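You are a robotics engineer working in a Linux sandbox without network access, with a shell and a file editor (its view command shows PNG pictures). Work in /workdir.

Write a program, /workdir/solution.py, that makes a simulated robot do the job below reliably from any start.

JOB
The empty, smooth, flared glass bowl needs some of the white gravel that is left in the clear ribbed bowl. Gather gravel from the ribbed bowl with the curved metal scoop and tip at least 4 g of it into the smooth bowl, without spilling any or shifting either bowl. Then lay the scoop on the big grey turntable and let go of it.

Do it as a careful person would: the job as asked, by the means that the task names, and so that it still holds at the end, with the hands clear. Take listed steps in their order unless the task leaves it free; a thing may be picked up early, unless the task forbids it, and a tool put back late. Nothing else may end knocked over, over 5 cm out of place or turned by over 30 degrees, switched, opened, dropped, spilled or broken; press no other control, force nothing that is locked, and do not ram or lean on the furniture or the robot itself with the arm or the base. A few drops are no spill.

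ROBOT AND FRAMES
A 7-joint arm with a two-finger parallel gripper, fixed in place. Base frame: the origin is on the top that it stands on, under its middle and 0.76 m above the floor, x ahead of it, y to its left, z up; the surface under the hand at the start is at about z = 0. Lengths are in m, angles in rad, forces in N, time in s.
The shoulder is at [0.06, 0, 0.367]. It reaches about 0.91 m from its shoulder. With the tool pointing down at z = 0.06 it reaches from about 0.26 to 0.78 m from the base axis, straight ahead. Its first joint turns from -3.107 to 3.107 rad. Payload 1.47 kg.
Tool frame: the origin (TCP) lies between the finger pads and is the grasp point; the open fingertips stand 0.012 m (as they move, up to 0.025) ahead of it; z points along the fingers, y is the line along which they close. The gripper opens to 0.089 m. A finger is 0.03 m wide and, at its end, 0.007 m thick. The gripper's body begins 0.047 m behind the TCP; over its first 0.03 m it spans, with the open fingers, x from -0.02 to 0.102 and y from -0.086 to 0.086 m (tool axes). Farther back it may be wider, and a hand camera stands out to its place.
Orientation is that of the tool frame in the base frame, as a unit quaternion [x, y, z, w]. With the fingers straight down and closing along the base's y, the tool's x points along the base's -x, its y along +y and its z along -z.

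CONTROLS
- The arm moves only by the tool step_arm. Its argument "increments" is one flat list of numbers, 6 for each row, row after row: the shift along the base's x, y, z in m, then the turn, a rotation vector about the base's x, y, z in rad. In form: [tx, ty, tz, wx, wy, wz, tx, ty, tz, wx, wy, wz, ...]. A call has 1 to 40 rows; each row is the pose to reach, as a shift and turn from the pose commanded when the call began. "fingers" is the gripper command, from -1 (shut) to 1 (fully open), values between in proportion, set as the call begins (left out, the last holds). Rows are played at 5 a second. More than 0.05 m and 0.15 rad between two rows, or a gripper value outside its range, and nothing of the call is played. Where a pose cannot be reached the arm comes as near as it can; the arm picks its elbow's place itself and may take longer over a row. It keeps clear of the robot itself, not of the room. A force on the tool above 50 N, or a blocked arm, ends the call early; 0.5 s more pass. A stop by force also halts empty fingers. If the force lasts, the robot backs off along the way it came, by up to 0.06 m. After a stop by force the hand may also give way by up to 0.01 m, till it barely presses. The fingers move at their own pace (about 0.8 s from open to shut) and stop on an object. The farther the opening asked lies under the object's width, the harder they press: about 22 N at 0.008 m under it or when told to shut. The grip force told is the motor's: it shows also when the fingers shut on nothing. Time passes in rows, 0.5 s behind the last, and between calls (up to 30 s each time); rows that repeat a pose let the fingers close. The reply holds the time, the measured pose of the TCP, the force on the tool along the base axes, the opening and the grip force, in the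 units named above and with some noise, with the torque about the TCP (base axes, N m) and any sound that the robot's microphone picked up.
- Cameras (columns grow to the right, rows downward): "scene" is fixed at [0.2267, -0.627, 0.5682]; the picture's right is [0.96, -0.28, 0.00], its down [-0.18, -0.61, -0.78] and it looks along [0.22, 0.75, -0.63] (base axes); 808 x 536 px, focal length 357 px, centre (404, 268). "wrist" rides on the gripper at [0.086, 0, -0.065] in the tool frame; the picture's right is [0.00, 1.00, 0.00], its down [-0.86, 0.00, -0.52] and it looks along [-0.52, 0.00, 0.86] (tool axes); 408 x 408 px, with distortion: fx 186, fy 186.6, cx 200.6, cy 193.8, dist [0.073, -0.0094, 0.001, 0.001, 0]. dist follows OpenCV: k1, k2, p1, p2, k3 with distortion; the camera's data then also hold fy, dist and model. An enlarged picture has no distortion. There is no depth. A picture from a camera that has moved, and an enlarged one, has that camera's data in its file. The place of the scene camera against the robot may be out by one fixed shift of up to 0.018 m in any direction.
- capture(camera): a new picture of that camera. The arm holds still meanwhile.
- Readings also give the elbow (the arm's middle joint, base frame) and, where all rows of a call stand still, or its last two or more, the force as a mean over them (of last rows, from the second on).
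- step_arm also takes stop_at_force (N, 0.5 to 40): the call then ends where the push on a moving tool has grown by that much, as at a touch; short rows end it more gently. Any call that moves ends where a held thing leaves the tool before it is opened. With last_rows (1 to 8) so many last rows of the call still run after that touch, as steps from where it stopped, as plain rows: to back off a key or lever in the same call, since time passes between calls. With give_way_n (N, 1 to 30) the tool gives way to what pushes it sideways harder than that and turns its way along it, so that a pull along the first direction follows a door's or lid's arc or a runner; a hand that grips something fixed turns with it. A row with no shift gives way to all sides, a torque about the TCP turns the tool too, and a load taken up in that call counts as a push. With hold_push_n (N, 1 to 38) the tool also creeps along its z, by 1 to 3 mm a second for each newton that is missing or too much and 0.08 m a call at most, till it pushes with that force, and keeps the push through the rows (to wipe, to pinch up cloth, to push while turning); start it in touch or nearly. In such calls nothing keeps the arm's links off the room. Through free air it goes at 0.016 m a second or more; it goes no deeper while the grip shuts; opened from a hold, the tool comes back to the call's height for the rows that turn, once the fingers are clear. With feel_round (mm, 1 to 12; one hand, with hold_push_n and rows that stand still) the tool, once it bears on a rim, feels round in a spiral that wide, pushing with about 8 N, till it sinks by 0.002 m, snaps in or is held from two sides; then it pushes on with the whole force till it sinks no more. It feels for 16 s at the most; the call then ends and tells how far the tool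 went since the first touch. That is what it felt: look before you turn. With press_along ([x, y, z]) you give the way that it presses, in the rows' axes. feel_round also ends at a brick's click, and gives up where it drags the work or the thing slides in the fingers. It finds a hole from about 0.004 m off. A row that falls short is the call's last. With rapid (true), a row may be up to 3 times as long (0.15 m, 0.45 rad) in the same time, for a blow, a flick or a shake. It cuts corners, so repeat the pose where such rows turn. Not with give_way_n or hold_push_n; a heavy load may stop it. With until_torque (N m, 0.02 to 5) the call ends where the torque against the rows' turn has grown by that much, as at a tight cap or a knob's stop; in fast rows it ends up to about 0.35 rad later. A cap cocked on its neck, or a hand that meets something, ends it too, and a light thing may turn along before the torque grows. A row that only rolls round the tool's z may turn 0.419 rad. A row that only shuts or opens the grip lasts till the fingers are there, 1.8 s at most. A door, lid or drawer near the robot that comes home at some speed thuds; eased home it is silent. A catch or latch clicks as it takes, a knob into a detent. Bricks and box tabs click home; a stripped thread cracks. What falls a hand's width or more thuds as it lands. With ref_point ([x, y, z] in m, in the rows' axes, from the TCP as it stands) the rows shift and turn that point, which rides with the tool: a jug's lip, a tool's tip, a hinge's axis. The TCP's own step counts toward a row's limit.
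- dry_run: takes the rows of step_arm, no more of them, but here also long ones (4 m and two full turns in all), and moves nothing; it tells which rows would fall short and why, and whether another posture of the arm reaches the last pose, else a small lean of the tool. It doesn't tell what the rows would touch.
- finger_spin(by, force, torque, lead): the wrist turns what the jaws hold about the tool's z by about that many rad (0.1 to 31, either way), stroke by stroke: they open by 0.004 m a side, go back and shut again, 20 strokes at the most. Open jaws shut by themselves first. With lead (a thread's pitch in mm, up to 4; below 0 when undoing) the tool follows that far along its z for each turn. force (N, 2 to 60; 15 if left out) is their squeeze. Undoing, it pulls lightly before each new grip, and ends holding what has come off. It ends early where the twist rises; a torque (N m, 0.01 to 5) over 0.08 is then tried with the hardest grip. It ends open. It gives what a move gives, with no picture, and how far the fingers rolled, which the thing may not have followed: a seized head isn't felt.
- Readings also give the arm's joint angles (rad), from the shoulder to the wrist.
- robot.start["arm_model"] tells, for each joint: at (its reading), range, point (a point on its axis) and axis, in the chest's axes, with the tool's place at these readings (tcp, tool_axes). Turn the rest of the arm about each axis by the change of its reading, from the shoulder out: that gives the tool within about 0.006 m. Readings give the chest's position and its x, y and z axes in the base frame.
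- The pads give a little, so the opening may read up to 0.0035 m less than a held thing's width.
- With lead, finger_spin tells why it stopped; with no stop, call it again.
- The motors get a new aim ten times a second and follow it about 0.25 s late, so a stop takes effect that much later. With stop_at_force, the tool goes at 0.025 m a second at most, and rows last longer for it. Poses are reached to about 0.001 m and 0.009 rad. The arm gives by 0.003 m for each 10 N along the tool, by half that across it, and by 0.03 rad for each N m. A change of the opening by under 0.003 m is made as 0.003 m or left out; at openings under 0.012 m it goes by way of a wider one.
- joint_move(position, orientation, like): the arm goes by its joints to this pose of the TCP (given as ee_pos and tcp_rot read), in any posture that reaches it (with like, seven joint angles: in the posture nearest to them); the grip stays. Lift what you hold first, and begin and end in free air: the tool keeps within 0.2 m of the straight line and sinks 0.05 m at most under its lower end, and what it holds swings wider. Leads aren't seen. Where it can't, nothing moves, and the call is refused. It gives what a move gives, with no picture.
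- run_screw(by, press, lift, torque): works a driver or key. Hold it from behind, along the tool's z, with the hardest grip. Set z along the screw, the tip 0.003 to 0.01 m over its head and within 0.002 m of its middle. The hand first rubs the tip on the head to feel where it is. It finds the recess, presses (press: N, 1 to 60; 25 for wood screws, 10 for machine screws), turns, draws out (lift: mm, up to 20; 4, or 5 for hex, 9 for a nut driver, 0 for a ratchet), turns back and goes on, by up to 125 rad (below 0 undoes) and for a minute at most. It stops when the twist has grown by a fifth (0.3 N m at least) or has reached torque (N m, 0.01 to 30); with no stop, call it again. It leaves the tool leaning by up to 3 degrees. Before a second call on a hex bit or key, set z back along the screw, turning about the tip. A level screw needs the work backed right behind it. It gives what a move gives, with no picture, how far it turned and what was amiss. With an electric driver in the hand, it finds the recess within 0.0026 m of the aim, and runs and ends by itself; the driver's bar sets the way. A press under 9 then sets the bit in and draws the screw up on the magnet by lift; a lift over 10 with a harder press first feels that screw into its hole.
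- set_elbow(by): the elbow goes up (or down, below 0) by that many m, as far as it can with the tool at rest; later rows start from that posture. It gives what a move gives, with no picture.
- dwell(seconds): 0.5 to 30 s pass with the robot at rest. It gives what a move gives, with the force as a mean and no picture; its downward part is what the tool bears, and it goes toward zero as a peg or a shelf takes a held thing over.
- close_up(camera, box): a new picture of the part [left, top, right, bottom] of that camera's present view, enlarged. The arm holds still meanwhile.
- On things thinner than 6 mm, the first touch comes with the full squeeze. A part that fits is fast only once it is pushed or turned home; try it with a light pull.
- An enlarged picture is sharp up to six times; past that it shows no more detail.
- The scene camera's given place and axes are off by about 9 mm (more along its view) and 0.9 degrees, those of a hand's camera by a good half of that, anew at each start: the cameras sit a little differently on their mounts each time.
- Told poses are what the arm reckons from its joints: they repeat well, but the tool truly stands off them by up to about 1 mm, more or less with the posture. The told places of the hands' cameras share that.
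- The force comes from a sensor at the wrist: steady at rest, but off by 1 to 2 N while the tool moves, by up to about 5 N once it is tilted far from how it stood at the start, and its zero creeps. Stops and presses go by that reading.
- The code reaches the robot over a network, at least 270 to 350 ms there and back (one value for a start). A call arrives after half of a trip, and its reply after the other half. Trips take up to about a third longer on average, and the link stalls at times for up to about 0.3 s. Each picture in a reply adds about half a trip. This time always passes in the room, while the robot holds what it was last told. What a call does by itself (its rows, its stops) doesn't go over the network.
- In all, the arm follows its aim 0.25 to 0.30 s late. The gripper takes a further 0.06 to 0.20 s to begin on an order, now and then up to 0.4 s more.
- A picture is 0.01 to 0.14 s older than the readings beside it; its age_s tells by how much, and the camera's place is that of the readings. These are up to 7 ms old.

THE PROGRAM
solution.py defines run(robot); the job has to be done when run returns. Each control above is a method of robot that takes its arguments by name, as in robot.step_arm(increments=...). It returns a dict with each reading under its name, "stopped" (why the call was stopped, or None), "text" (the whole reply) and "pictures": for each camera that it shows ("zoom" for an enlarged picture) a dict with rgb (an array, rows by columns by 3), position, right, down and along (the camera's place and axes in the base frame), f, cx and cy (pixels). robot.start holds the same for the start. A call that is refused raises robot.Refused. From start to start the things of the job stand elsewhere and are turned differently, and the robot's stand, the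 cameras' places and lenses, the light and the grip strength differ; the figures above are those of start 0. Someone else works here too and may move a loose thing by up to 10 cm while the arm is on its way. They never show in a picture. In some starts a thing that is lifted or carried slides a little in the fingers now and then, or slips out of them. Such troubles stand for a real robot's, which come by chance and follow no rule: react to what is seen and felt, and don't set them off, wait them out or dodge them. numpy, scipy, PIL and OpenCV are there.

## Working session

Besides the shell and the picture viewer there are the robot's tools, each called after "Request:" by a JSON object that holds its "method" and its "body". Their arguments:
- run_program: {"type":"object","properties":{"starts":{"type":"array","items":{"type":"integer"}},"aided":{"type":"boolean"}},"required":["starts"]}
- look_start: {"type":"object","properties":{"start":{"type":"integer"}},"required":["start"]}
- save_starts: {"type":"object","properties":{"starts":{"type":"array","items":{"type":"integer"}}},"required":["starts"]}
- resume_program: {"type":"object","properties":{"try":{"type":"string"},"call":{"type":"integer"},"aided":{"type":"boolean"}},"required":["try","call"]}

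Start 0 reads:
time_s: 0.0
ee_pos: [0.4725, 0.248, 0.3178]
tcp_rot: [-0.001, 1.0, 0.0, 0.0]
contact_force: [0.0, 0.0, 0.0]
torque: [0.0, 0.0, 0.0]
finger_gap: 0.0887
finger_force: 0.1
joint angles: [0.272, 0.051, 0.274, 2.011, -0.016, 1.082, -2.588]
elbow: [0.1188, 0.031, 0.657]
chest position: [0.0, -0.0, 0.3671]
chest axes: [[1.0, 0.0, 0.0], [0.0, 1.0, 0.0], [0.0, 0.0, 1.0]]
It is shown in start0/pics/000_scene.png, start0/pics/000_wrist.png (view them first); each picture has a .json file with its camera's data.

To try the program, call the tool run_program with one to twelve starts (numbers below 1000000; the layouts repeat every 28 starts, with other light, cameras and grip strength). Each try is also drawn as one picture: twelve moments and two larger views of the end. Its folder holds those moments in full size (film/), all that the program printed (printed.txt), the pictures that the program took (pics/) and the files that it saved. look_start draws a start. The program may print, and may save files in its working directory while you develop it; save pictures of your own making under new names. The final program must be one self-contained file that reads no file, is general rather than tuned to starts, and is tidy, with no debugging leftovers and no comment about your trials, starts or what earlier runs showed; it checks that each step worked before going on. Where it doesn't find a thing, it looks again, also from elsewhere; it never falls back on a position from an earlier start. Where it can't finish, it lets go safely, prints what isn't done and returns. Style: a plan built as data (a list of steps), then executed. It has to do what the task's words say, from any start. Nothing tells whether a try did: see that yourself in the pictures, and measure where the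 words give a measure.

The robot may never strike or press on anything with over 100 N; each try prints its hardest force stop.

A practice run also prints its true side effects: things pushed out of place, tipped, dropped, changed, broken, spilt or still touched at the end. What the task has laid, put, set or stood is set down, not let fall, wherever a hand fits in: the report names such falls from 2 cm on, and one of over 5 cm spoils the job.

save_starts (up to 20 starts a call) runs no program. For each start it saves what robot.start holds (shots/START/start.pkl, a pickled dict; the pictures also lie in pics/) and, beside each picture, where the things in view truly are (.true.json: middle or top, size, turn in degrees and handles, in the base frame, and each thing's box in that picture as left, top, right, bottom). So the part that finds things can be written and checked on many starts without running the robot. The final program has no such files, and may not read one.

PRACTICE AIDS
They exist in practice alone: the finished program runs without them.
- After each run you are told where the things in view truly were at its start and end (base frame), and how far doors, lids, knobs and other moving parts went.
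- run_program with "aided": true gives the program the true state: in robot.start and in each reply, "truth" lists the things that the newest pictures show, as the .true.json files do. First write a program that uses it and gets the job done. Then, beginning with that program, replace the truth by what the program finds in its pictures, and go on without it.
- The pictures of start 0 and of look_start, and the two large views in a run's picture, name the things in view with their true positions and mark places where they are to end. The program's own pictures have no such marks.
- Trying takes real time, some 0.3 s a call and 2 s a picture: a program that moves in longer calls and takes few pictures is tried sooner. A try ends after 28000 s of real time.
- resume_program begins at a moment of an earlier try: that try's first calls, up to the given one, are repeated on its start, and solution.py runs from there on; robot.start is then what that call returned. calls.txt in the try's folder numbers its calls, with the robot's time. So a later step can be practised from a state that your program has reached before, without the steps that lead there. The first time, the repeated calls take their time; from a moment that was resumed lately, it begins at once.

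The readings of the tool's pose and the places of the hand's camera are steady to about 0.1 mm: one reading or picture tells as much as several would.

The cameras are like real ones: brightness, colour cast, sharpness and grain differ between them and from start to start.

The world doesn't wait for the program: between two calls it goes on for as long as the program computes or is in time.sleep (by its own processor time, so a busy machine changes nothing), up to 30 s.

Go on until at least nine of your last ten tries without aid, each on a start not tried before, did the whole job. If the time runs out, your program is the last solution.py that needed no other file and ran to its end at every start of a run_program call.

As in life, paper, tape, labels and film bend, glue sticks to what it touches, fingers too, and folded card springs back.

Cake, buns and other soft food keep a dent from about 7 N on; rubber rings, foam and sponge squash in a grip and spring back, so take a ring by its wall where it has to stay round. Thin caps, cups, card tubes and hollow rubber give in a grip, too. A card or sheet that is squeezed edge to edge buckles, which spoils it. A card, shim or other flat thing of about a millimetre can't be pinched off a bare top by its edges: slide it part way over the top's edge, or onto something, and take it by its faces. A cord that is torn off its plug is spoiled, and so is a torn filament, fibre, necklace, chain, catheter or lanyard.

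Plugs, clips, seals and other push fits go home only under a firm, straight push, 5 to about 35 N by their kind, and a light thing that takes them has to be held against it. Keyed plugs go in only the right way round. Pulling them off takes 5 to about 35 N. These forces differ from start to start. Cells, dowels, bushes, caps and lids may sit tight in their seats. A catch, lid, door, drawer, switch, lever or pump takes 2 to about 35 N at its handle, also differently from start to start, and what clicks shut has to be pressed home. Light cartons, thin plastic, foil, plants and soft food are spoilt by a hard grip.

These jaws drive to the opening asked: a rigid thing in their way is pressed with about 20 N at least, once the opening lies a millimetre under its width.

```bash
cd /workdir; ls -laR . | head -50; cat start0/pics/*.json; nproc; free -g; python3 -c "import numpy, scipy, cv2, PIL; print(numpy.__version__, scipy.__version__, cv2.__version__, PIL.__version__)"; python3 --version; pip list 2>/dev/null
```

```text
.:
total 16
drwxr-xr-x  4 agent agent 4096 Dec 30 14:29 .
drwxr-xr-x 22 root  root  4096 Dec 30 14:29 ..
drwxr-xr-x  2 agent agent 4096 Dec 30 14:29 pics
drwxr-xr-x  3 agent agent 4096 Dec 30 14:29 start0

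./pics:
total 8
drwxr-xr-x 2 agent agent 4096 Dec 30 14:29 .
drwxr-xr-x 4 agent agent 4096 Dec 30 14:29 ..

./start0:
total 12
drwxr-xr-x 3 agent agent 4096 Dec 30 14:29 .
drwxr-xr-x 4 agent agent 4096 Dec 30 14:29 ..
drwxr-xr-x 2 agent agent 4096 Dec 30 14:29 pics

./start0/pics:
total 848
drwxr-xr-x 2 agent agent   4096 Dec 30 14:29 .
drwxr-xr-x 3 agent agent   4096 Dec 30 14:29 ..
-rw-r--r-- 1 agent agent    198 Jan  1  1970 000_scene.json
-rw-r--r-- 1 agent agent 587545 Jan  1  1970 000_scene.png
-rw-r--r-- 1 agent agent    271 Jan  1  1970 000_wrist.json
-rw-r--r-- 1 agent agent 259299 Jan  1  1970 000_wrist.png
{"position": [0.2267, -0.627, 0.5682], "right": [0.9605, -0.2782, 0.0], "down": [-0.1755, -0.6059, -0.7759], "along": [0.2158, 0.7453, -0.6308], "f": 357.2, "cx": 404.0, "cy": 268.0, "age_s": 0.032}{"position": [0.3865, 0.2483, 0.3827], "right": [-0.0008, 1.0, -0.0001], "down": [0.8561, 0.0008, 0.5168], "along": [0.5168, 0.0002, -0.8561], "f": 186.0, "cx": 200.6, "cy": 193.8, "fy": 186.6, "dist": [0.073, -0.0094, 0.001, 0.001, 0], "model": "radial", "age_s": 0.025}2
               total        used        free      shared  buff/cache   available
Mem:               3           0           3           0           0           3
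Swap:              0           0           0
2.3.5 1.16.1 4.12.0 12.3.0
Python 3.13.15
```

View /workdir/start0/pics/000_scene.png

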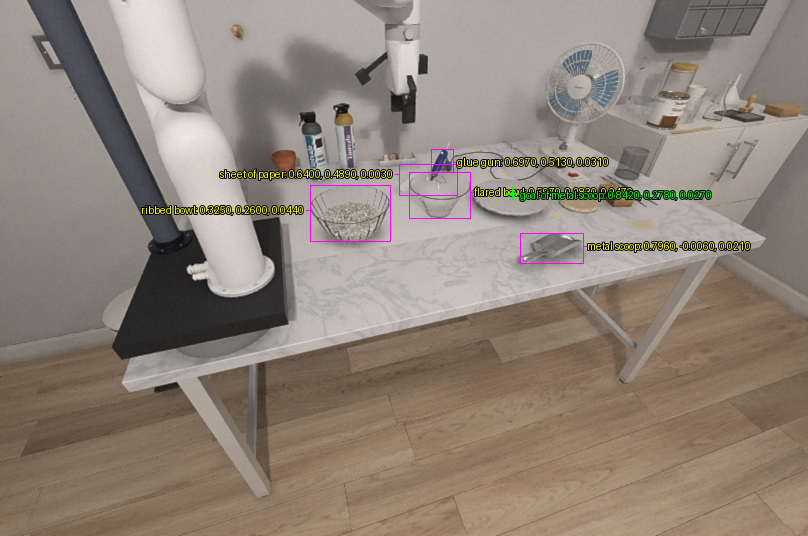

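View /workdir/start0/pics/000_wrist.png

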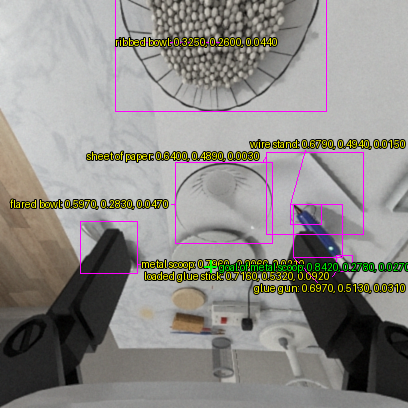

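Request:
{"method": "save_starts", "body": {"starts": [0,1,2,3,4,5,6,7,8,9,10,11,12,13]}}

```text
shots/0: start.pkl, pics/000_scene.true.json, pics/000_wrist.true.json
shots/1: start.pkl, pics/000_scene.true.json, pics/000_wrist.true.json
shots/2: start.pkl, pics/000_scene.true.json, pics/000_wrist.true.json
shots/3: start.pkl, pics/000_scene.true.json, pics/000_wrist.true.json
shots/4: start.pkl, pics/000_scene.true.json, pics/000_wrist.true.json
shots/5: start.pkl, pics/000_scene.true.json, pics/000_wrist.true.json
shots/6: start.pkl, pics/000_scene.true.json, pics/000_wrist.true.json
shots/7: start.pkl, pics/000_scene.true.json, pics/000_wrist.true.json
start 8: the simulator could not run this start; take another
shots/9: start.pkl, pics/000_scene.true.json, pics/000_wrist.true.json
start 10: the simulator could not run this start; take another
shots/11: start.pkl, pics/000_scene.true.json, pics/000_wrist.true.json
shots/12: start.pkl, pics/000_scene.true.json, pics/000_wrist.true.json
shots/13: start.pkl, pics/000_scene.true.json, pics/000_wrist.true.json
```

```bash
cd /workdir; ls -R shots/0; cat shots/0/pics/*.true.json; python3 -c "
import pickle
d=pickle.load(open('shots/0/start.pkl','rb'))
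for k,v in d.items():
    if k=='pictures':
        for c,p in v.items(): print(c,{a:(b if a!='rgb' else b.shape) for a,b in p.items()})
    else: print(k,':',v)
"
```

```text
shots/0:
pics
start.pkl

shots/0/pics:
000_scene.json
000_scene.png
000_scene.true.json
000_wrist.json
000_wrist.png
000_wrist.true.json
{"time_s": 0.0, "things": [{"name": "metal scoop", "centre": [0.796, -0.006, 0.021], "size": [0.219, 0.075, 0.041], "yaw": -162.0, "tilt": 0, "foot_top_z": [0.0, 0.041], "handles": [[0.734, -0.027, 0.025]], "box": [520, 233, 583, 263]}, {"name": "ribbed bowl", "centre": [0.325, 0.26, 0.044], "size": [0.216, 0.216, 0.088], "yaw": 5.0, "tilt": 0, "foot_top_z": [0.0, 0.088], "box": [310, 185, 390, 241]}, {"name": "flared bowl", "centre": [0.597, 0.283, 0.047], "size": [0.18, 0.18, 0.094], "yaw": 32.0, "tilt": 0, "foot_top_z": [0.0, 0.094], "box": [409, 172, 470, 218]}, {"name": "turntable", "top": [0.842, 0.278, 0.027], "size": [0.22, 0.22], "yaw": 0.0}, {"name": "sheet of paper", "centre": [0.64, 0.489, 0.003], "corners": [[0.662, 0.613, 0.018], [0.518, 0.452, 0.016], [0.622, 0.361, 0.001], [0.765, 0.523, 0.001]], "top_z": 0.018, "own_corners": [[0.518, 0.452, 0.016], [0.622, 0.361, 0.001], [0.765, 0.523, 0.001], [0.662, 0.613, 0.018]], "lies_open": 1.0, "box": [399, 164, 457, 195]}, {"name": "loaded glue stick", "centre": [0.716, 0.532, 0.092], "moves": "slides", "axis": [-0.62, -0.62, -0.48], "now": 0.03, "shut_open": [0.0, 0.1]}, {"name": "wire stand", "centre": [0.679, 0.494, 0.015], "moves": "turns", "axis": [0.71, -0.71, 0.0], "pivot": [0.678, 0.494, 0.05], "now": -0.0, "shut_open": [0.0, 60.0]}, {"name": "glue gun", "centre": [0.697, 0.513, 0.031], "size": [0.161, 0.031, 0.117], "yaw": 45.0, "tilt": 29, "foot_top_z": [-0.059, 0.121], "box": [431, 149, 453, 172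]}]}{"time_s": 0.0, "things": [{"name": "metal scoop", "centre": [0.796, -0.006, 0.021], "size": [0.219, 0.075, 0.041], "yaw": -162.0, "tilt": 0, "foot_top_z": [0.0, 0.041], "handles": [[0.734, -0.027, 0.025]], "box": [80, 221, 137, 273]}, {"name": "ribbed bowl", "centre": [0.325, 0.26, 0.044], "size": [0.216, 0.216, 0.088], "yaw": 5.0, "tilt": 0, "foot_top_z": [0.0, 0.088], "box": [115, -25, 326, 111]}, {"name": "flared bowl", "centre": [0.597, 0.283, 0.047], "size": [0.18, 0.18, 0.094], "yaw": 32.0, "tilt": 0, "foot_top_z": [0.0, 0.094], "box": [175, 162, 272, 243]}, {"name": "turntable", "top": [0.842, 0.278, 0.027], "size": [0.22, 0.22], "yaw": 0.0}, {"name": "sheet of paper", "centre": [0.64, 0.489, 0.003], "corners": [[0.662, 0.613, 0.018], [0.518, 0.452, 0.016], [0.622, 0.361, 0.001], [0.765, 0.523, 0.001]], "top_z": 0.018, "own_corners": [[0.518, 0.452, 0.016], [0.622, 0.361, 0.001], [0.765, 0.523, 0.001], [0.662, 0.613, 0.018]], "lies_open": 1.0, "box": [266, 152, 363, 234]}, {"name": "loaded glue stick", "centre": [0.716, 0.532, 0.092], "moves": "slides", "axis": [-0.62, -0.62, -0.48], "now": 0.03, "shut_open": [0.0, 0.1], "box": [336, 255, 352, 271]}, {"name": "wire stand", "centre": [0.679, 0.494, 0.015], "moves": "turns", "axis": [0.71, -0.71, 0.0], "pivot": [0.678, 0.494, 0.05], "now": -0.0, "shut_open": [0.0, 60.0], "box": [290, 204, 321, 224]}, {"name": "glue gun", "centre": [0.697, 0.513, 0.031], "size": [0.161, 0.031, 0.117], "yaw": 45.0, "tilt": 29, "foot_top_z": [-0.059, 0.121], "box": [293, 204, 342, 257]}]}stopped : None
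text : time_s: 0.0
ee_pos: [0.4725, 0.248, 0.3178]
tcp_rot: [-0.001, 1.0, 0.0, 0.0]
contact_force: [0.0, 0.0, 0.0]
torque: [0.0, 0.0, 0.0]
finger_gap: 0.0887
finger_force: 0.1
joint angles: [0.272, 0.051, 0.274, 2.011, -0.016, 1.082, -2.588]
elbow: [0.1188, 0.031, 0.657]
chest position: [0.0, -0.0, 0.3671]
chest axes: [[1.0, 0.0, 0.0], [0.0, 1.0, 0.0], [0.0, 0.0, 1.0]]
time_s : 0.0
ee_pos : [0.4725, 0.248, 0.3178]
tcp_rot : [-0.001, 1.0, 0.0, 0.0]
contact_force : [0.0, 0.0, 0.0]
torque : [0.0, 0.0, 0.0]
finger_gap : 0.0887
finger_force : 0.1
joint angles : [0.272, 0.051, 0.274, 2.011, -0.016, 1.082, -2.588]
elbow : [0.1188, 0.031, 0.657]
chest position : [0.0, -0.0, 0.3671]
chest axes : [[1.0, 0.0, 0.0], [0.0, 1.0, 0.0], [0.0, 0.0, 1.0]]
scene {'position': array([ 0.2267, -0.627 ,  0.5682]), 'right': array([ 0.9605, -0.2782,  0.    ]), 'down': array([-0.1755, -0.6059, -0.7759]), 'along': array([ 0.2158,  0.7453, -0.6308]), 'f': 357.2, 'cx': 404.0, 'cy': 268.0, 'age_s': 0.032, 'rgb': (536, 808, 3)}
wrist {'position': array([0.3865, 0.2483, 0.3827]), 'right': array([-8.e-04,  1.e+00, -1.e-04]), 'down': array([8.561e-01, 8.000e-04, 5.168e-01]), 'along': array([ 5.168e-01,  2.000e-04, -8.561e-01]), 'f': 186.0, 'cx': 200.6, 'cy': 193.8, 'fy': 186.6, 'dist': array([ 0.073 , -0.0094,  0.001 ,  0.001 ,  0.    ]), 'model': 'radial', 'age_s': 0.025, 'rgb': (408, 408, 3)}
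arm_model : {'at': [0.27245, 0.05096, 0.27419, 2.01079, -0.01571, 1.08245, -2.58885], 'range': [[-3.05433, 3.05433], [-2.02458, 2.05949], [-3.05433, 3.05433], [-0.05236, 3.15905], [-3.05433, 3.05433], [-1.65806, 3.10669], [-3.05433, 3.05433]], 'point': [[0.06, 0.0, 0.0], [0.06, 0.0, 0.0], [0.0744, 0.004, 0.2927], [0.1192, 0.0313, 0.2901], [0.4079, 0.2084, 0.1976], [0.4079, 0.2084, 0.1976], [0.4725, 0.2483, 0.1006]], 'axis': [[0.0, 0.0, 1.0], [-0.2691, 0.9631, 0.0], [0.049, 0.0137, 0.9987], [-0.5195, 0.8543, 0.0138], [0.7509, 0.4642, -0.4697], [-0.5259, 0.8506, -0.0001], [-0.0005, -0.0004, -1.0]], 'slides': [False, False, False, False, False, False, False], 'tcp': [0.4724, 0.2482, -0.0492], 'tool_axes': [[-1.0, -0.001, 0.0005], [-0.001, 1.0, -0.0004], [-0.0005, -0.0004, -1.0]]}
```

Request:
{"method": "save_starts", "body": {"starts": [14,15,16,17,18,19,20,21,22,23,24,25,26,27]}}

```text
shots/14: start.pkl, pics/000_scene.true.json, pics/000_wrist.true.json
shots/15: start.pkl, pics/000_scene.true.json, pics/000_wrist.true.json
shots/16: start.pkl, pics/000_scene.true.json, pics/000_wrist.true.json
shots/17: start.pkl, pics/000_scene.true.json, pics/000_wrist.true.json
shots/18: start.pkl, pics/000_scene.true.json, pics/000_wrist.true.json
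shots/19: start.pkl, pics/000_scene.true.json, pics/000_wrist.true.json
shots/20: start.pkl, pics/000_scene.true.json, pics/000_wrist.true.json
shots/21: start.pkl, pics/000_scene.true.json, pics/000_wrist.true.json
shots/22: start.pkl, pics/000_scene.true.json, pics/000_wrist.true.json
shots/23: start.pkl, pics/000_scene.true.json, pics/000_wrist.true.json
shots/24: start.pkl, pics/000_scene.true.json, pics/000_wrist.true.json
shots/25: start.pkl, pics/000_scene.true.json, pics/000_wrist.true.json
shots/26: start.pkl, pics/000_scene.true.json, pics/000_wrist.true.json
shots/27: start.pkl, pics/000_scene.true.json, pics/000_wrist.true.json
```

```bash
cd /workdir; cat > lay.py <<'E'
import json,glob,pickle,numpy as np
from PIL import Image
S=sorted(int(p.split('/')[1]) for p in glob.glob('shots/*'))
for s in S:
    t={}
    for c in ('wrist','scene'):
        for x in json.load(open(f'shots/{s}/pics/000_{c}.true.json'))['things']: t[x['name']]=x
    d=pickle.load(open(f'shots/{s}/start.pkl','rb'))
    g=lambda n,k: t.get(n,{}).get(k)
    print(s,'scoop',g('metal scoop','centre'),g('metal scoop','yaw'),g('metal scoop','size'),'rib',g('ribbed bowl','centre'),g('ribbed bowl','size'),'fl',g('flared bowl','centre'),g('flared bowl','size'),'tt',g('turntable','top'),g('turntable','size'))
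    print('    ee',d['ee_pos'],d['tcp_rot'],'cam',d['pictures']['scene']['position'],d['pictures']['scene']['f'],[ (n,t[n].get('centre')) for n in t if n not in('metal scoop','ribbed bowl','flared bowl','turntable')])
E
python3 lay.py
python3 - <<'E'
import glob,pickle,numpy as np
from PIL import Image,ImageDraw
S=sorted(int(p.split('/')[1]) for p in glob.glob('shots/*'))
for k in range(0,len(S),9):
    im=Image.new('RGB',(1800,1200))
    for i,s in enumerate(S[k:k+9]):
        d=pickle.load(open(f'shots/{s}/start.pkl','rb'))
        a=Image.fromarray(d['pictures']['scene']['rgb']).resize((600,400))
        ImageDraw.Draw(a).text((5,5),str(s),fill='red')
        im.paste(a,(i%3*600,i//3*400))
    im.save(f'pics/m{k//9}.png')
E
```

```text
0 scoop [0.796, -0.006, 0.021] -162.0 [0.219, 0.075, 0.041] rib [0.325, 0.26, 0.044] [0.216, 0.216, 0.088] fl [0.597, 0.283, 0.047] [0.18, 0.18, 0.094] tt [0.842, 0.278, 0.027] [0.22, 0.22]
    ee [0.4725, 0.248, 0.3178] [-0.001, 1.0, 0.0, 0.0] cam [ 0.2267 -0.627   0.5682] 357.2 [('sheet of paper', [0.64, 0.489, 0.003]), ('loaded glue stick', [0.716, 0.532, 0.092]), ('wire stand', [0.679, 0.494, 0.015]), ('glue gun', [0.697, 0.513, 0.031])]
1 scoop [0.492, -0.02, 0.021] 8.0 [0.219, 0.075, 0.041] rib [0.083, 0.37, 0.044] [0.216, 0.216, 0.088] fl [0.399, 0.251, 0.047] [0.18, 0.18, 0.094] tt [0.742, 0.278, 0.027] [0.22, 0.22]
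    ee [0.4623, 0.0157, 0.2878] [0.001, 1.0, -0.001, -0.001] cam [0.0518 0.4841 0.7213] 383.1 []
2 scoop [0.599, -0.046, 0.021] -145.0 [0.219, 0.075, 0.041] rib [0.206, 0.344, 0.044] [0.216, 0.216, 0.088] fl [0.488, 0.197, 0.047] [0.18, 0.18, 0.094] tt [0.742, 0.228, 0.027] [0.22, 0.22]
    ee [0.4825, -0.229, 0.2446] [0.0, 1.0, 0.0, 0.0] cam [0.0605 0.486  0.7223] 377.1 []
3 scoop [0.62, 0.009, 0.021] -122.0 [0.219, 0.075, 0.041] rib [0.266, 0.373, 0.044] [0.216, 0.216, 0.088] fl [0.533, 0.258, 0.047] [0.18, 0.18, 0.094] tt [0.842, 0.278, 0.027] [0.22, 0.22]
    ee [0.4313, -0.1678, 0.3187] [0.0, 1.0, 0.0, 0.0] cam [0.0733 0.6457 0.728 ] 270.8 []
4 scoop [0.561, 0.035, 0.021] -77.0 [0.219, 0.075, 0.041] rib [0.178, 0.42, 0.044] [0.216, 0.216, 0.088] fl [0.429, 0.295, 0.047] [0.18, 0.18, 0.094] tt [0.742, 0.278, 0.027] [0.22, 0.22]
    ee [0.4626, 0.011, 0.2612] [0.001, 1.0, 0.0, 0.0] cam [0.4019 0.4883 0.7192] 366.3 []
5 scoop [0.631, 0.029, 0.021] 150.0 [0.219, 0.075, 0.041] rib [0.215, 0.407, 0.044] [0.216, 0.216, 0.088] fl [0.522, 0.29, 0.047] [0.18, 0.18, 0.094] tt [0.792, 0.278, 0.027] [0.22, 0.22]
    ee [0.4523, 0.2835, 0.2971] [0.0, 1.0, 0.0, 0.0] cam [0.052  0.6295 0.5647] 338.9 [('sheet of paper', [0.59, 0.489, 0.003]), ('loaded glue stick', [0.666, 0.532, 0.092]), ('wire stand', [0.629, 0.494, 0.015]), ('glue gun', [0.647, 0.513, 0.031]), ('glue gun trigger', [0.649, 0.515, 0.038]), ('turntable plate', [0.792, 0.278, 0.022])]
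6 scoop [0.503, -0.462, 0.021] -108.0 [0.219, 0.075, 0.041] rib [0.347, 0.037, 0.044] [0.216, 0.216, 0.088] fl [0.569, -0.155, 0.047] [0.18, 0.18, 0.094] tt [0.757, -0.363, 0.027] [0.22, 0.22]
    ee [0.2375, -0.4562, 0.317] [0.0, 1.0, 0.0, 0.0] cam [ 0.3925 -0.4887  0.56  ] 289.6 []
7 scoop [0.34, -0.364, 0.021] 30.0 [0.219, 0.075, 0.041] rib [0.317, 0.19, 0.044] [0.216, 0.216, 0.088] fl [0.493, -0.045, 0.047] [0.18, 0.18, 0.094] tt [0.686, -0.293, 0.027] [0.22, 0.22]
    ee [0.4352, 0.1791, 0.3304] [0.0, 1.0, 0.0, 0.0] cam [0.057  0.6248 0.5713] 355.1 [('black can trigger', [0.516, 0.389, 0.201]), ('gold can trigger', [0.641, 0.335, 0.201]), ('black spray paint can', [0.537, 0.368, 0.114]), ('gold spray paint can', [0.672, 0.332, 0.114]), ('small clay pot', [0.506, 0.491, 0.04])]
9 scoop [0.654, -0.031, 0.021] -21.0 [0.219, 0.075, 0.041] rib [0.191, 0.333, 0.044] [0.216, 0.216, 0.088] fl [0.474, 0.241, 0.047] [0.18, 0.18, 0.094] tt [0.792, 0.278, 0.027] [0.22, 0.22]
    ee [0.4381, -0.1497, 0.2987] [0.0, 1.0, 0.0, 0.0] cam [0.2299 0.4901 0.7202] 334.1 []
11 scoop [0.318, -0.006, 0.021] 134.0 [0.219, 0.075, 0.041] rib [0.852, -0.288, 0.044] [0.216, 0.216, 0.088] fl [0.619, -0.272, 0.047] [0.18, 0.18, 0.094] tt [0.308, -0.278, 0.027] [0.22, 0.22]
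    ee [0.1947, -0.3469, 0.3169] [0.0, 1.0, 0.0, 0.0] cam [0.4088 0.6231 0.575 ] 369.5 [('glue gun plug', [0.04, -0.4, 0.041]), ('outlet switch', [0.039, -0.322, 0.039]), ('turntable plate', [0.308, -0.278, 0.022]), ('round wooden plaque', [0.1, -0.2, 0.006]), ('glue gun cord', [0.223, -0.553, 0.011]), ('desk fan vanes', [-0.105, -0.564, 0.265]), ('glue gun', [0.453, -0.513, 0.031]), ('sanding block', [-0.035, -0.195, 0.015]), ('glue gun trigger', [0.451, -0.515, 0.038]), ('wire stand', [0.471, -0.495, 0.015]), ('desk fan speed dial', [-0.082, -0.548, 0.047])]
12 scoop [0.369, 0.043, 0.021] 161.0 [0.219, 0.075, 0.041] rib [0.796, -0.269, 0.044] [0.216, 0.216, 0.088] fl [0.54, -0.261, 0.047] [0.18, 0.18, 0.094] tt [0.308, -0.278, 0.027] [0.22, 0.22]
    ee [0.2772, -0.2313, 0.3015] [0.0, 1.0, 0.0, 0.0] cam [ 0.4034 -0.4847  0.5611] 360.8 [('turntable plate', [0.308, -0.278, 0.022]), ('round wooden plaque', [0.1, -0.2, 0.006]), ('outlet switch', [0.039, -0.322, 0.039]), ('glue gun plug', [0.04, -0.4, 0.041]), ('loaded glue stick', [0.434, -0.532, 0.092]), ('glue gun', [0.453, -0.513, 0.031]), ('glue gun trigger', [0.451, -0.515, 0.038]), ('sanding block', [-0.035, -0.195, 0.015]), ('wire stand', [0.471, -0.495, 0.015]), ('glue gun cord', [0.223, -0.553, 0.011])]
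13 scoop [0.521, 0.014, 0.021] 138.0 [0.219, 0.075, 0.041] rib [0.13, 0.416, 0.044] [0.216, 0.216, 0.088] fl [0.41, 0.24, 0.047] [0.18, 0.18, 0.094] tt [0.742, 0.228, 0.027] [0.22, 0.22]
    ee [0.193, 0.3361, 0.2556] [0.001, 1.0, -0.001, 0.0] cam [ 0.3971 -0.6253  0.5694] 355.3 [('black spray paint can', [0.17, 0.59, 0.114]), ('gold spray paint can', [0.29, 0.66, 0.114]), ('small clay pot', [0.06, 0.655, 0.04]), ('sheet of paper', [0.54, 0.439, 0.003])]
14 scoop [0.621, 0.001, 0.021] 5.0 [0.219, 0.075, 0.041] rib [0.197, 0.343, 0.044] [0.216, 0.216, 0.088] fl [0.468, 0.362, 0.047] [0.18, 0.18, 0.094] tt [0.842, 0.278, 0.027] [0.22, 0.22]
    ee [0.218, 0.3229, 0.3147] [0.0, 1.0, 0.0, 0.0] cam [0.3978 0.4866 0.56  ] 411.1 [('black spray paint can', [0.27, 0.64, 0.114]), ('bag of wooden balls', [-0.084, 0.322, 0.007])]
15 scoop [0.485, 0.051, 0.021] -66.0 [0.219, 0.075, 0.041] rib [0.173, 0.322, 0.044] [0.216, 0.216, 0.088] fl [0.46, 0.29, 0.047] [0.18, 0.18, 0.094] tt [0.792, 0.278, 0.027] [0.22, 0.22]
    ee [0.3659, 0.1375, 0.2788] [0.001, 1.0, -0.001, -0.001] cam [0.2266 0.4967 0.7177] 335.8 []
16 scoop [0.453, -0.007, 0.021] 6.0 [0.219, 0.075, 0.041] rib [0.09, 0.334, 0.044] [0.216, 0.216, 0.088] fl [0.404, 0.247, 0.047] [0.18, 0.18, 0.094] tt [0.742, 0.278, 0.027] [0.22, 0.22]
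    ee [0.2372, 0.2843, 0.3242] [0.0, 1.0, 0.0, 0.0] cam [0.3945 0.6285 0.5663] 343.4 [('black spray paint can', [0.17, 0.64, 0.114])]
17 scoop [0.281, 0.345, 0.021] 67.0 [0.219, 0.075, 0.041] rib [0.815, 0.417, 0.044] [0.216, 0.216, 0.088] fl [0.633, 0.22, 0.047] [0.18, 0.18, 0.094] tt [0.414, 0.021, 0.027] [0.22, 0.22]
    ee [0.47, -0.1311, 0.2603] [-0.002, 1.0, 0.0, -0.001] cam [0.063  0.485  0.7241] 408.8 [('loaded glue stick', [0.683, -0.069, 0.092]), ('glue gun cord', [0.549, -0.233, 0.011]), ('turntable plate', [0.414, 0.021, 0.022]), ('glue gun plug', [0.311, -0.254, 0.041]), ('glue gun', [0.683, -0.042, 0.031]), ('outlet switch', [0.256, -0.2, 0.039]), ('glue gun trigger', [0.683, -0.045, 0.038]), ('wire stand', [0.683, -0.016, 0.015]), ('round wooden plaque', [0.212, -0.071, 0.006]), ('desk fan vanes', [0.325, -0.473, 0.265]), ('sheet of paper', [0.706, 0.015, 0.003]), ('desk fan speed dial', [0.33, -0.445, 0.047])]
18 scoop [0.486, 0.075, 0.021] -152.0 [0.219, 0.075, 0.041] rib [0.211, 0.338, 0.044] [0.216, 0.216, 0.088] fl [0.467, 0.267, 0.047] [0.18, 0.18, 0.094] tt [0.792, 0.278, 0.027] [0.22, 0.22]
    ee [0.2347, 0.4785, 0.2884] [0.0, 1.0, 0.0, 0.0] cam [ 0.4074 -0.6255  0.7305] 348.0 [('black can trigger', [0.189, 0.64, 0.201]), ('gold can trigger', [0.316, 0.69, 0.201]), ('black spray paint can', [0.22, 0.64, 0.114]), ('gold spray paint can', [0.34, 0.71, 0.114]), ('small clay pot', [0.11, 0.705, 0.04]), ('large wooden ball', [0.491, 0.715, 0.017])]
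19 scoop [0.832, -0.036, 0.021] 175.0 [0.219, 0.075, 0.041] rib [0.331, 0.228, 0.044] [0.216, 0.216, 0.088] fl [0.618, 0.183, 0.047] [0.18, 0.18, 0.094] tt [0.842, 0.228, 0.027] [0.22, 0.22]
    ee [0.4604, 0.0437, 0.2745] [0.001, 1.0, 0.0, -0.001] cam [0.3888 0.4846 0.7234] 270.8 []
20 scoop [0.677, 0.043, 0.021] 179.0 [0.219, 0.075, 0.041] rib [0.217, 0.332, 0.044] [0.216, 0.216, 0.088] fl [0.482, 0.242, 0.047] [0.18, 0.18, 0.094] tt [0.792, 0.228, 0.027] [0.22, 0.22]
    ee [0.4628, 0.252, 0.2778] [0.0, 1.0, 0.0, 0.0] cam [ 0.4087 -0.6217  0.5791] 321.0 [('sheet of paper', [0.59, 0.439, 0.003]), ('loaded glue stick', [0.666, 0.482, 0.092]), ('wire stand', [0.629, 0.444, 0.015]), ('glue gun', [0.647, 0.463, 0.031]), ('turntable plate', [0.792, 0.228, 0.022])]
21 scoop [0.293, 0.248, 0.021] -173.0 [0.219, 0.075, 0.041] rib [0.781, 0.422, 0.044] [0.216, 0.216, 0.088] fl [0.579, 0.229, 0.047] [0.18, 0.18, 0.094] tt [0.414, 0.021, 0.027] [0.22, 0.22]
    ee [0.2758, 0.2517, 0.2991] [0.0, 1.0, 0.0, 0.0] cam [0.4053 0.4871 0.5602] 394.7 [('turntable plate', [0.414, 0.021, 0.022]), ('round wooden plaque', [0.212, -0.071, 0.006])]
22 scoop [0.534, 0.034, 0.021] -105.0 [0.219, 0.075, 0.041] rib [0.167, 0.369, 0.044] [0.216, 0.216, 0.088] fl [0.458, 0.265, 0.047] [0.18, 0.18, 0.094] tt [0.742, 0.278, 0.027] [0.22, 0.22]
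    ee [0.4419, 0.3002, 0.3083] [0.0, 1.0, 0.0, 0.0] cam [0.2285 0.6336 0.563 ] 366.4 [('loaded glue stick', [0.616, 0.532, 0.092]), ('glue gun', [0.597, 0.513, 0.031]), ('sheet of paper', [0.54, 0.489, 0.003]), ('wire stand', [0.579, 0.494, 0.015]), ('glue gun trigger', [0.599, 0.515, 0.038]), ('turntable plate', [0.742, 0.278, 0.022])]
23 scoop [0.63, 0.026, 0.021] -86.0 [0.219, 0.075, 0.041] rib [0.223, 0.365, 0.044] [0.216, 0.216, 0.088] fl [0.524, 0.308, 0.047] [0.18, 0.18, 0.094] tt [0.792, 0.278, 0.027] [0.22, 0.22]
    ee [0.3531, 0.257, 0.2432] [0.0, 1.0, 0.0, 0.0] cam [0.3983 0.4895 0.5587] 384.0 [('sheet of paper', [0.59, 0.489, 0.003]), ('black spray paint can', [0.22, 0.64, 0.114]), ('wire stand', [0.629, 0.494, 0.015]), ('glue gun', [0.647, 0.513, 0.031]), ('loaded glue stick', [0.666, 0.532, 0.092])]
24 scoop [0.265, 0.281, 0.021] 21.0 [0.219, 0.075, 0.041] rib [0.806, 0.399, 0.044] [0.216, 0.216, 0.088] fl [0.631, 0.235, 0.047] [0.18, 0.18, 0.094] tt [0.414, 0.021, 0.027] [0.22, 0.22]
    ee [0.4449, -0.1262, 0.2822] [0.001, 1.0, 0.003, 0.0] cam [0.2361 0.6355 0.5653] 398.7 [('glue gun plug', [0.311, -0.254, 0.041]), ('turntable plate', [0.414, 0.021, 0.022]), ('glue gun cord', [0.549, -0.233, 0.011]), ('loaded glue stick', [0.683, -0.069, 0.092]), ('outlet switch', [0.256, -0.2, 0.039]), ('glue gun', [0.683, -0.042, 0.031]), ('glue gun trigger', [0.683, -0.045, 0.038]), ('round wooden plaque', [0.212, -0.071, 0.006]), ('desk fan vanes', [0.325, -0.473, 0.265]), ('wire stand', [0.683, -0.016, 0.015]), ('sheet of paper', [0.706, 0.015, 0.003]), ('desk fan speed dial', [0.33, -0.445, 0.047])]
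25 scoop [0.475, 0.035, 0.021] -167.0 [0.219, 0.075, 0.041] rib [0.211, 0.325, 0.044] [0.216, 0.216, 0.088] fl [0.46, 0.29, 0.047] [0.18, 0.18, 0.094] tt [0.792, 0.278, 0.027] [0.22, 0.22]
    ee [0.4617, 0.0174, 0.3171] [-0.001, 1.0, 0.001, -0.001] cam [0.2225 0.4854 0.7206] 371.9 []
26 scoop [0.728, -0.078, 0.021] -95.0 [0.219, 0.075, 0.041] rib [0.287, 0.244, 0.044] [0.216, 0.216, 0.088] fl [0.56, 0.189, 0.047] [0.18, 0.18, 0.094] tt [0.842, 0.228, 0.027] [0.22, 0.22]
    ee [0.4733, -0.2475, 0.2686] [0.001, 1.0, 0.0, 0.001] cam [0.2205 0.4805 0.7238] 348.8 []
27 scoop [0.518, 0.056, 0.021] 121.0 [0.219, 0.075, 0.041] rib [0.076, 0.455, 0.044] [0.216, 0.216, 0.088] fl [0.37, 0.307, 0.047] [0.18, 0.18, 0.094] tt [0.692, 0.278, 0.027] [0.22, 0.22]
    ee [0.471, 0.2514, 0.2704] [0.0, 1.0, 0.0, 0.0] cam [0.0641 0.6449 0.5607] 270.8 [('turntable plate', [0.692, 0.278, 0.022]), ('loaded glue stick', [0.566, 0.532, 0.092]), ('glue gun', [0.547, 0.513, 0.031]), ('wire stand', [0.529, 0.494, 0.015]), ('sheet of paper', [0.49, 0.489, 0.003]), ('glue gun trigger', [0.549, 0.515, 0.038])]
```

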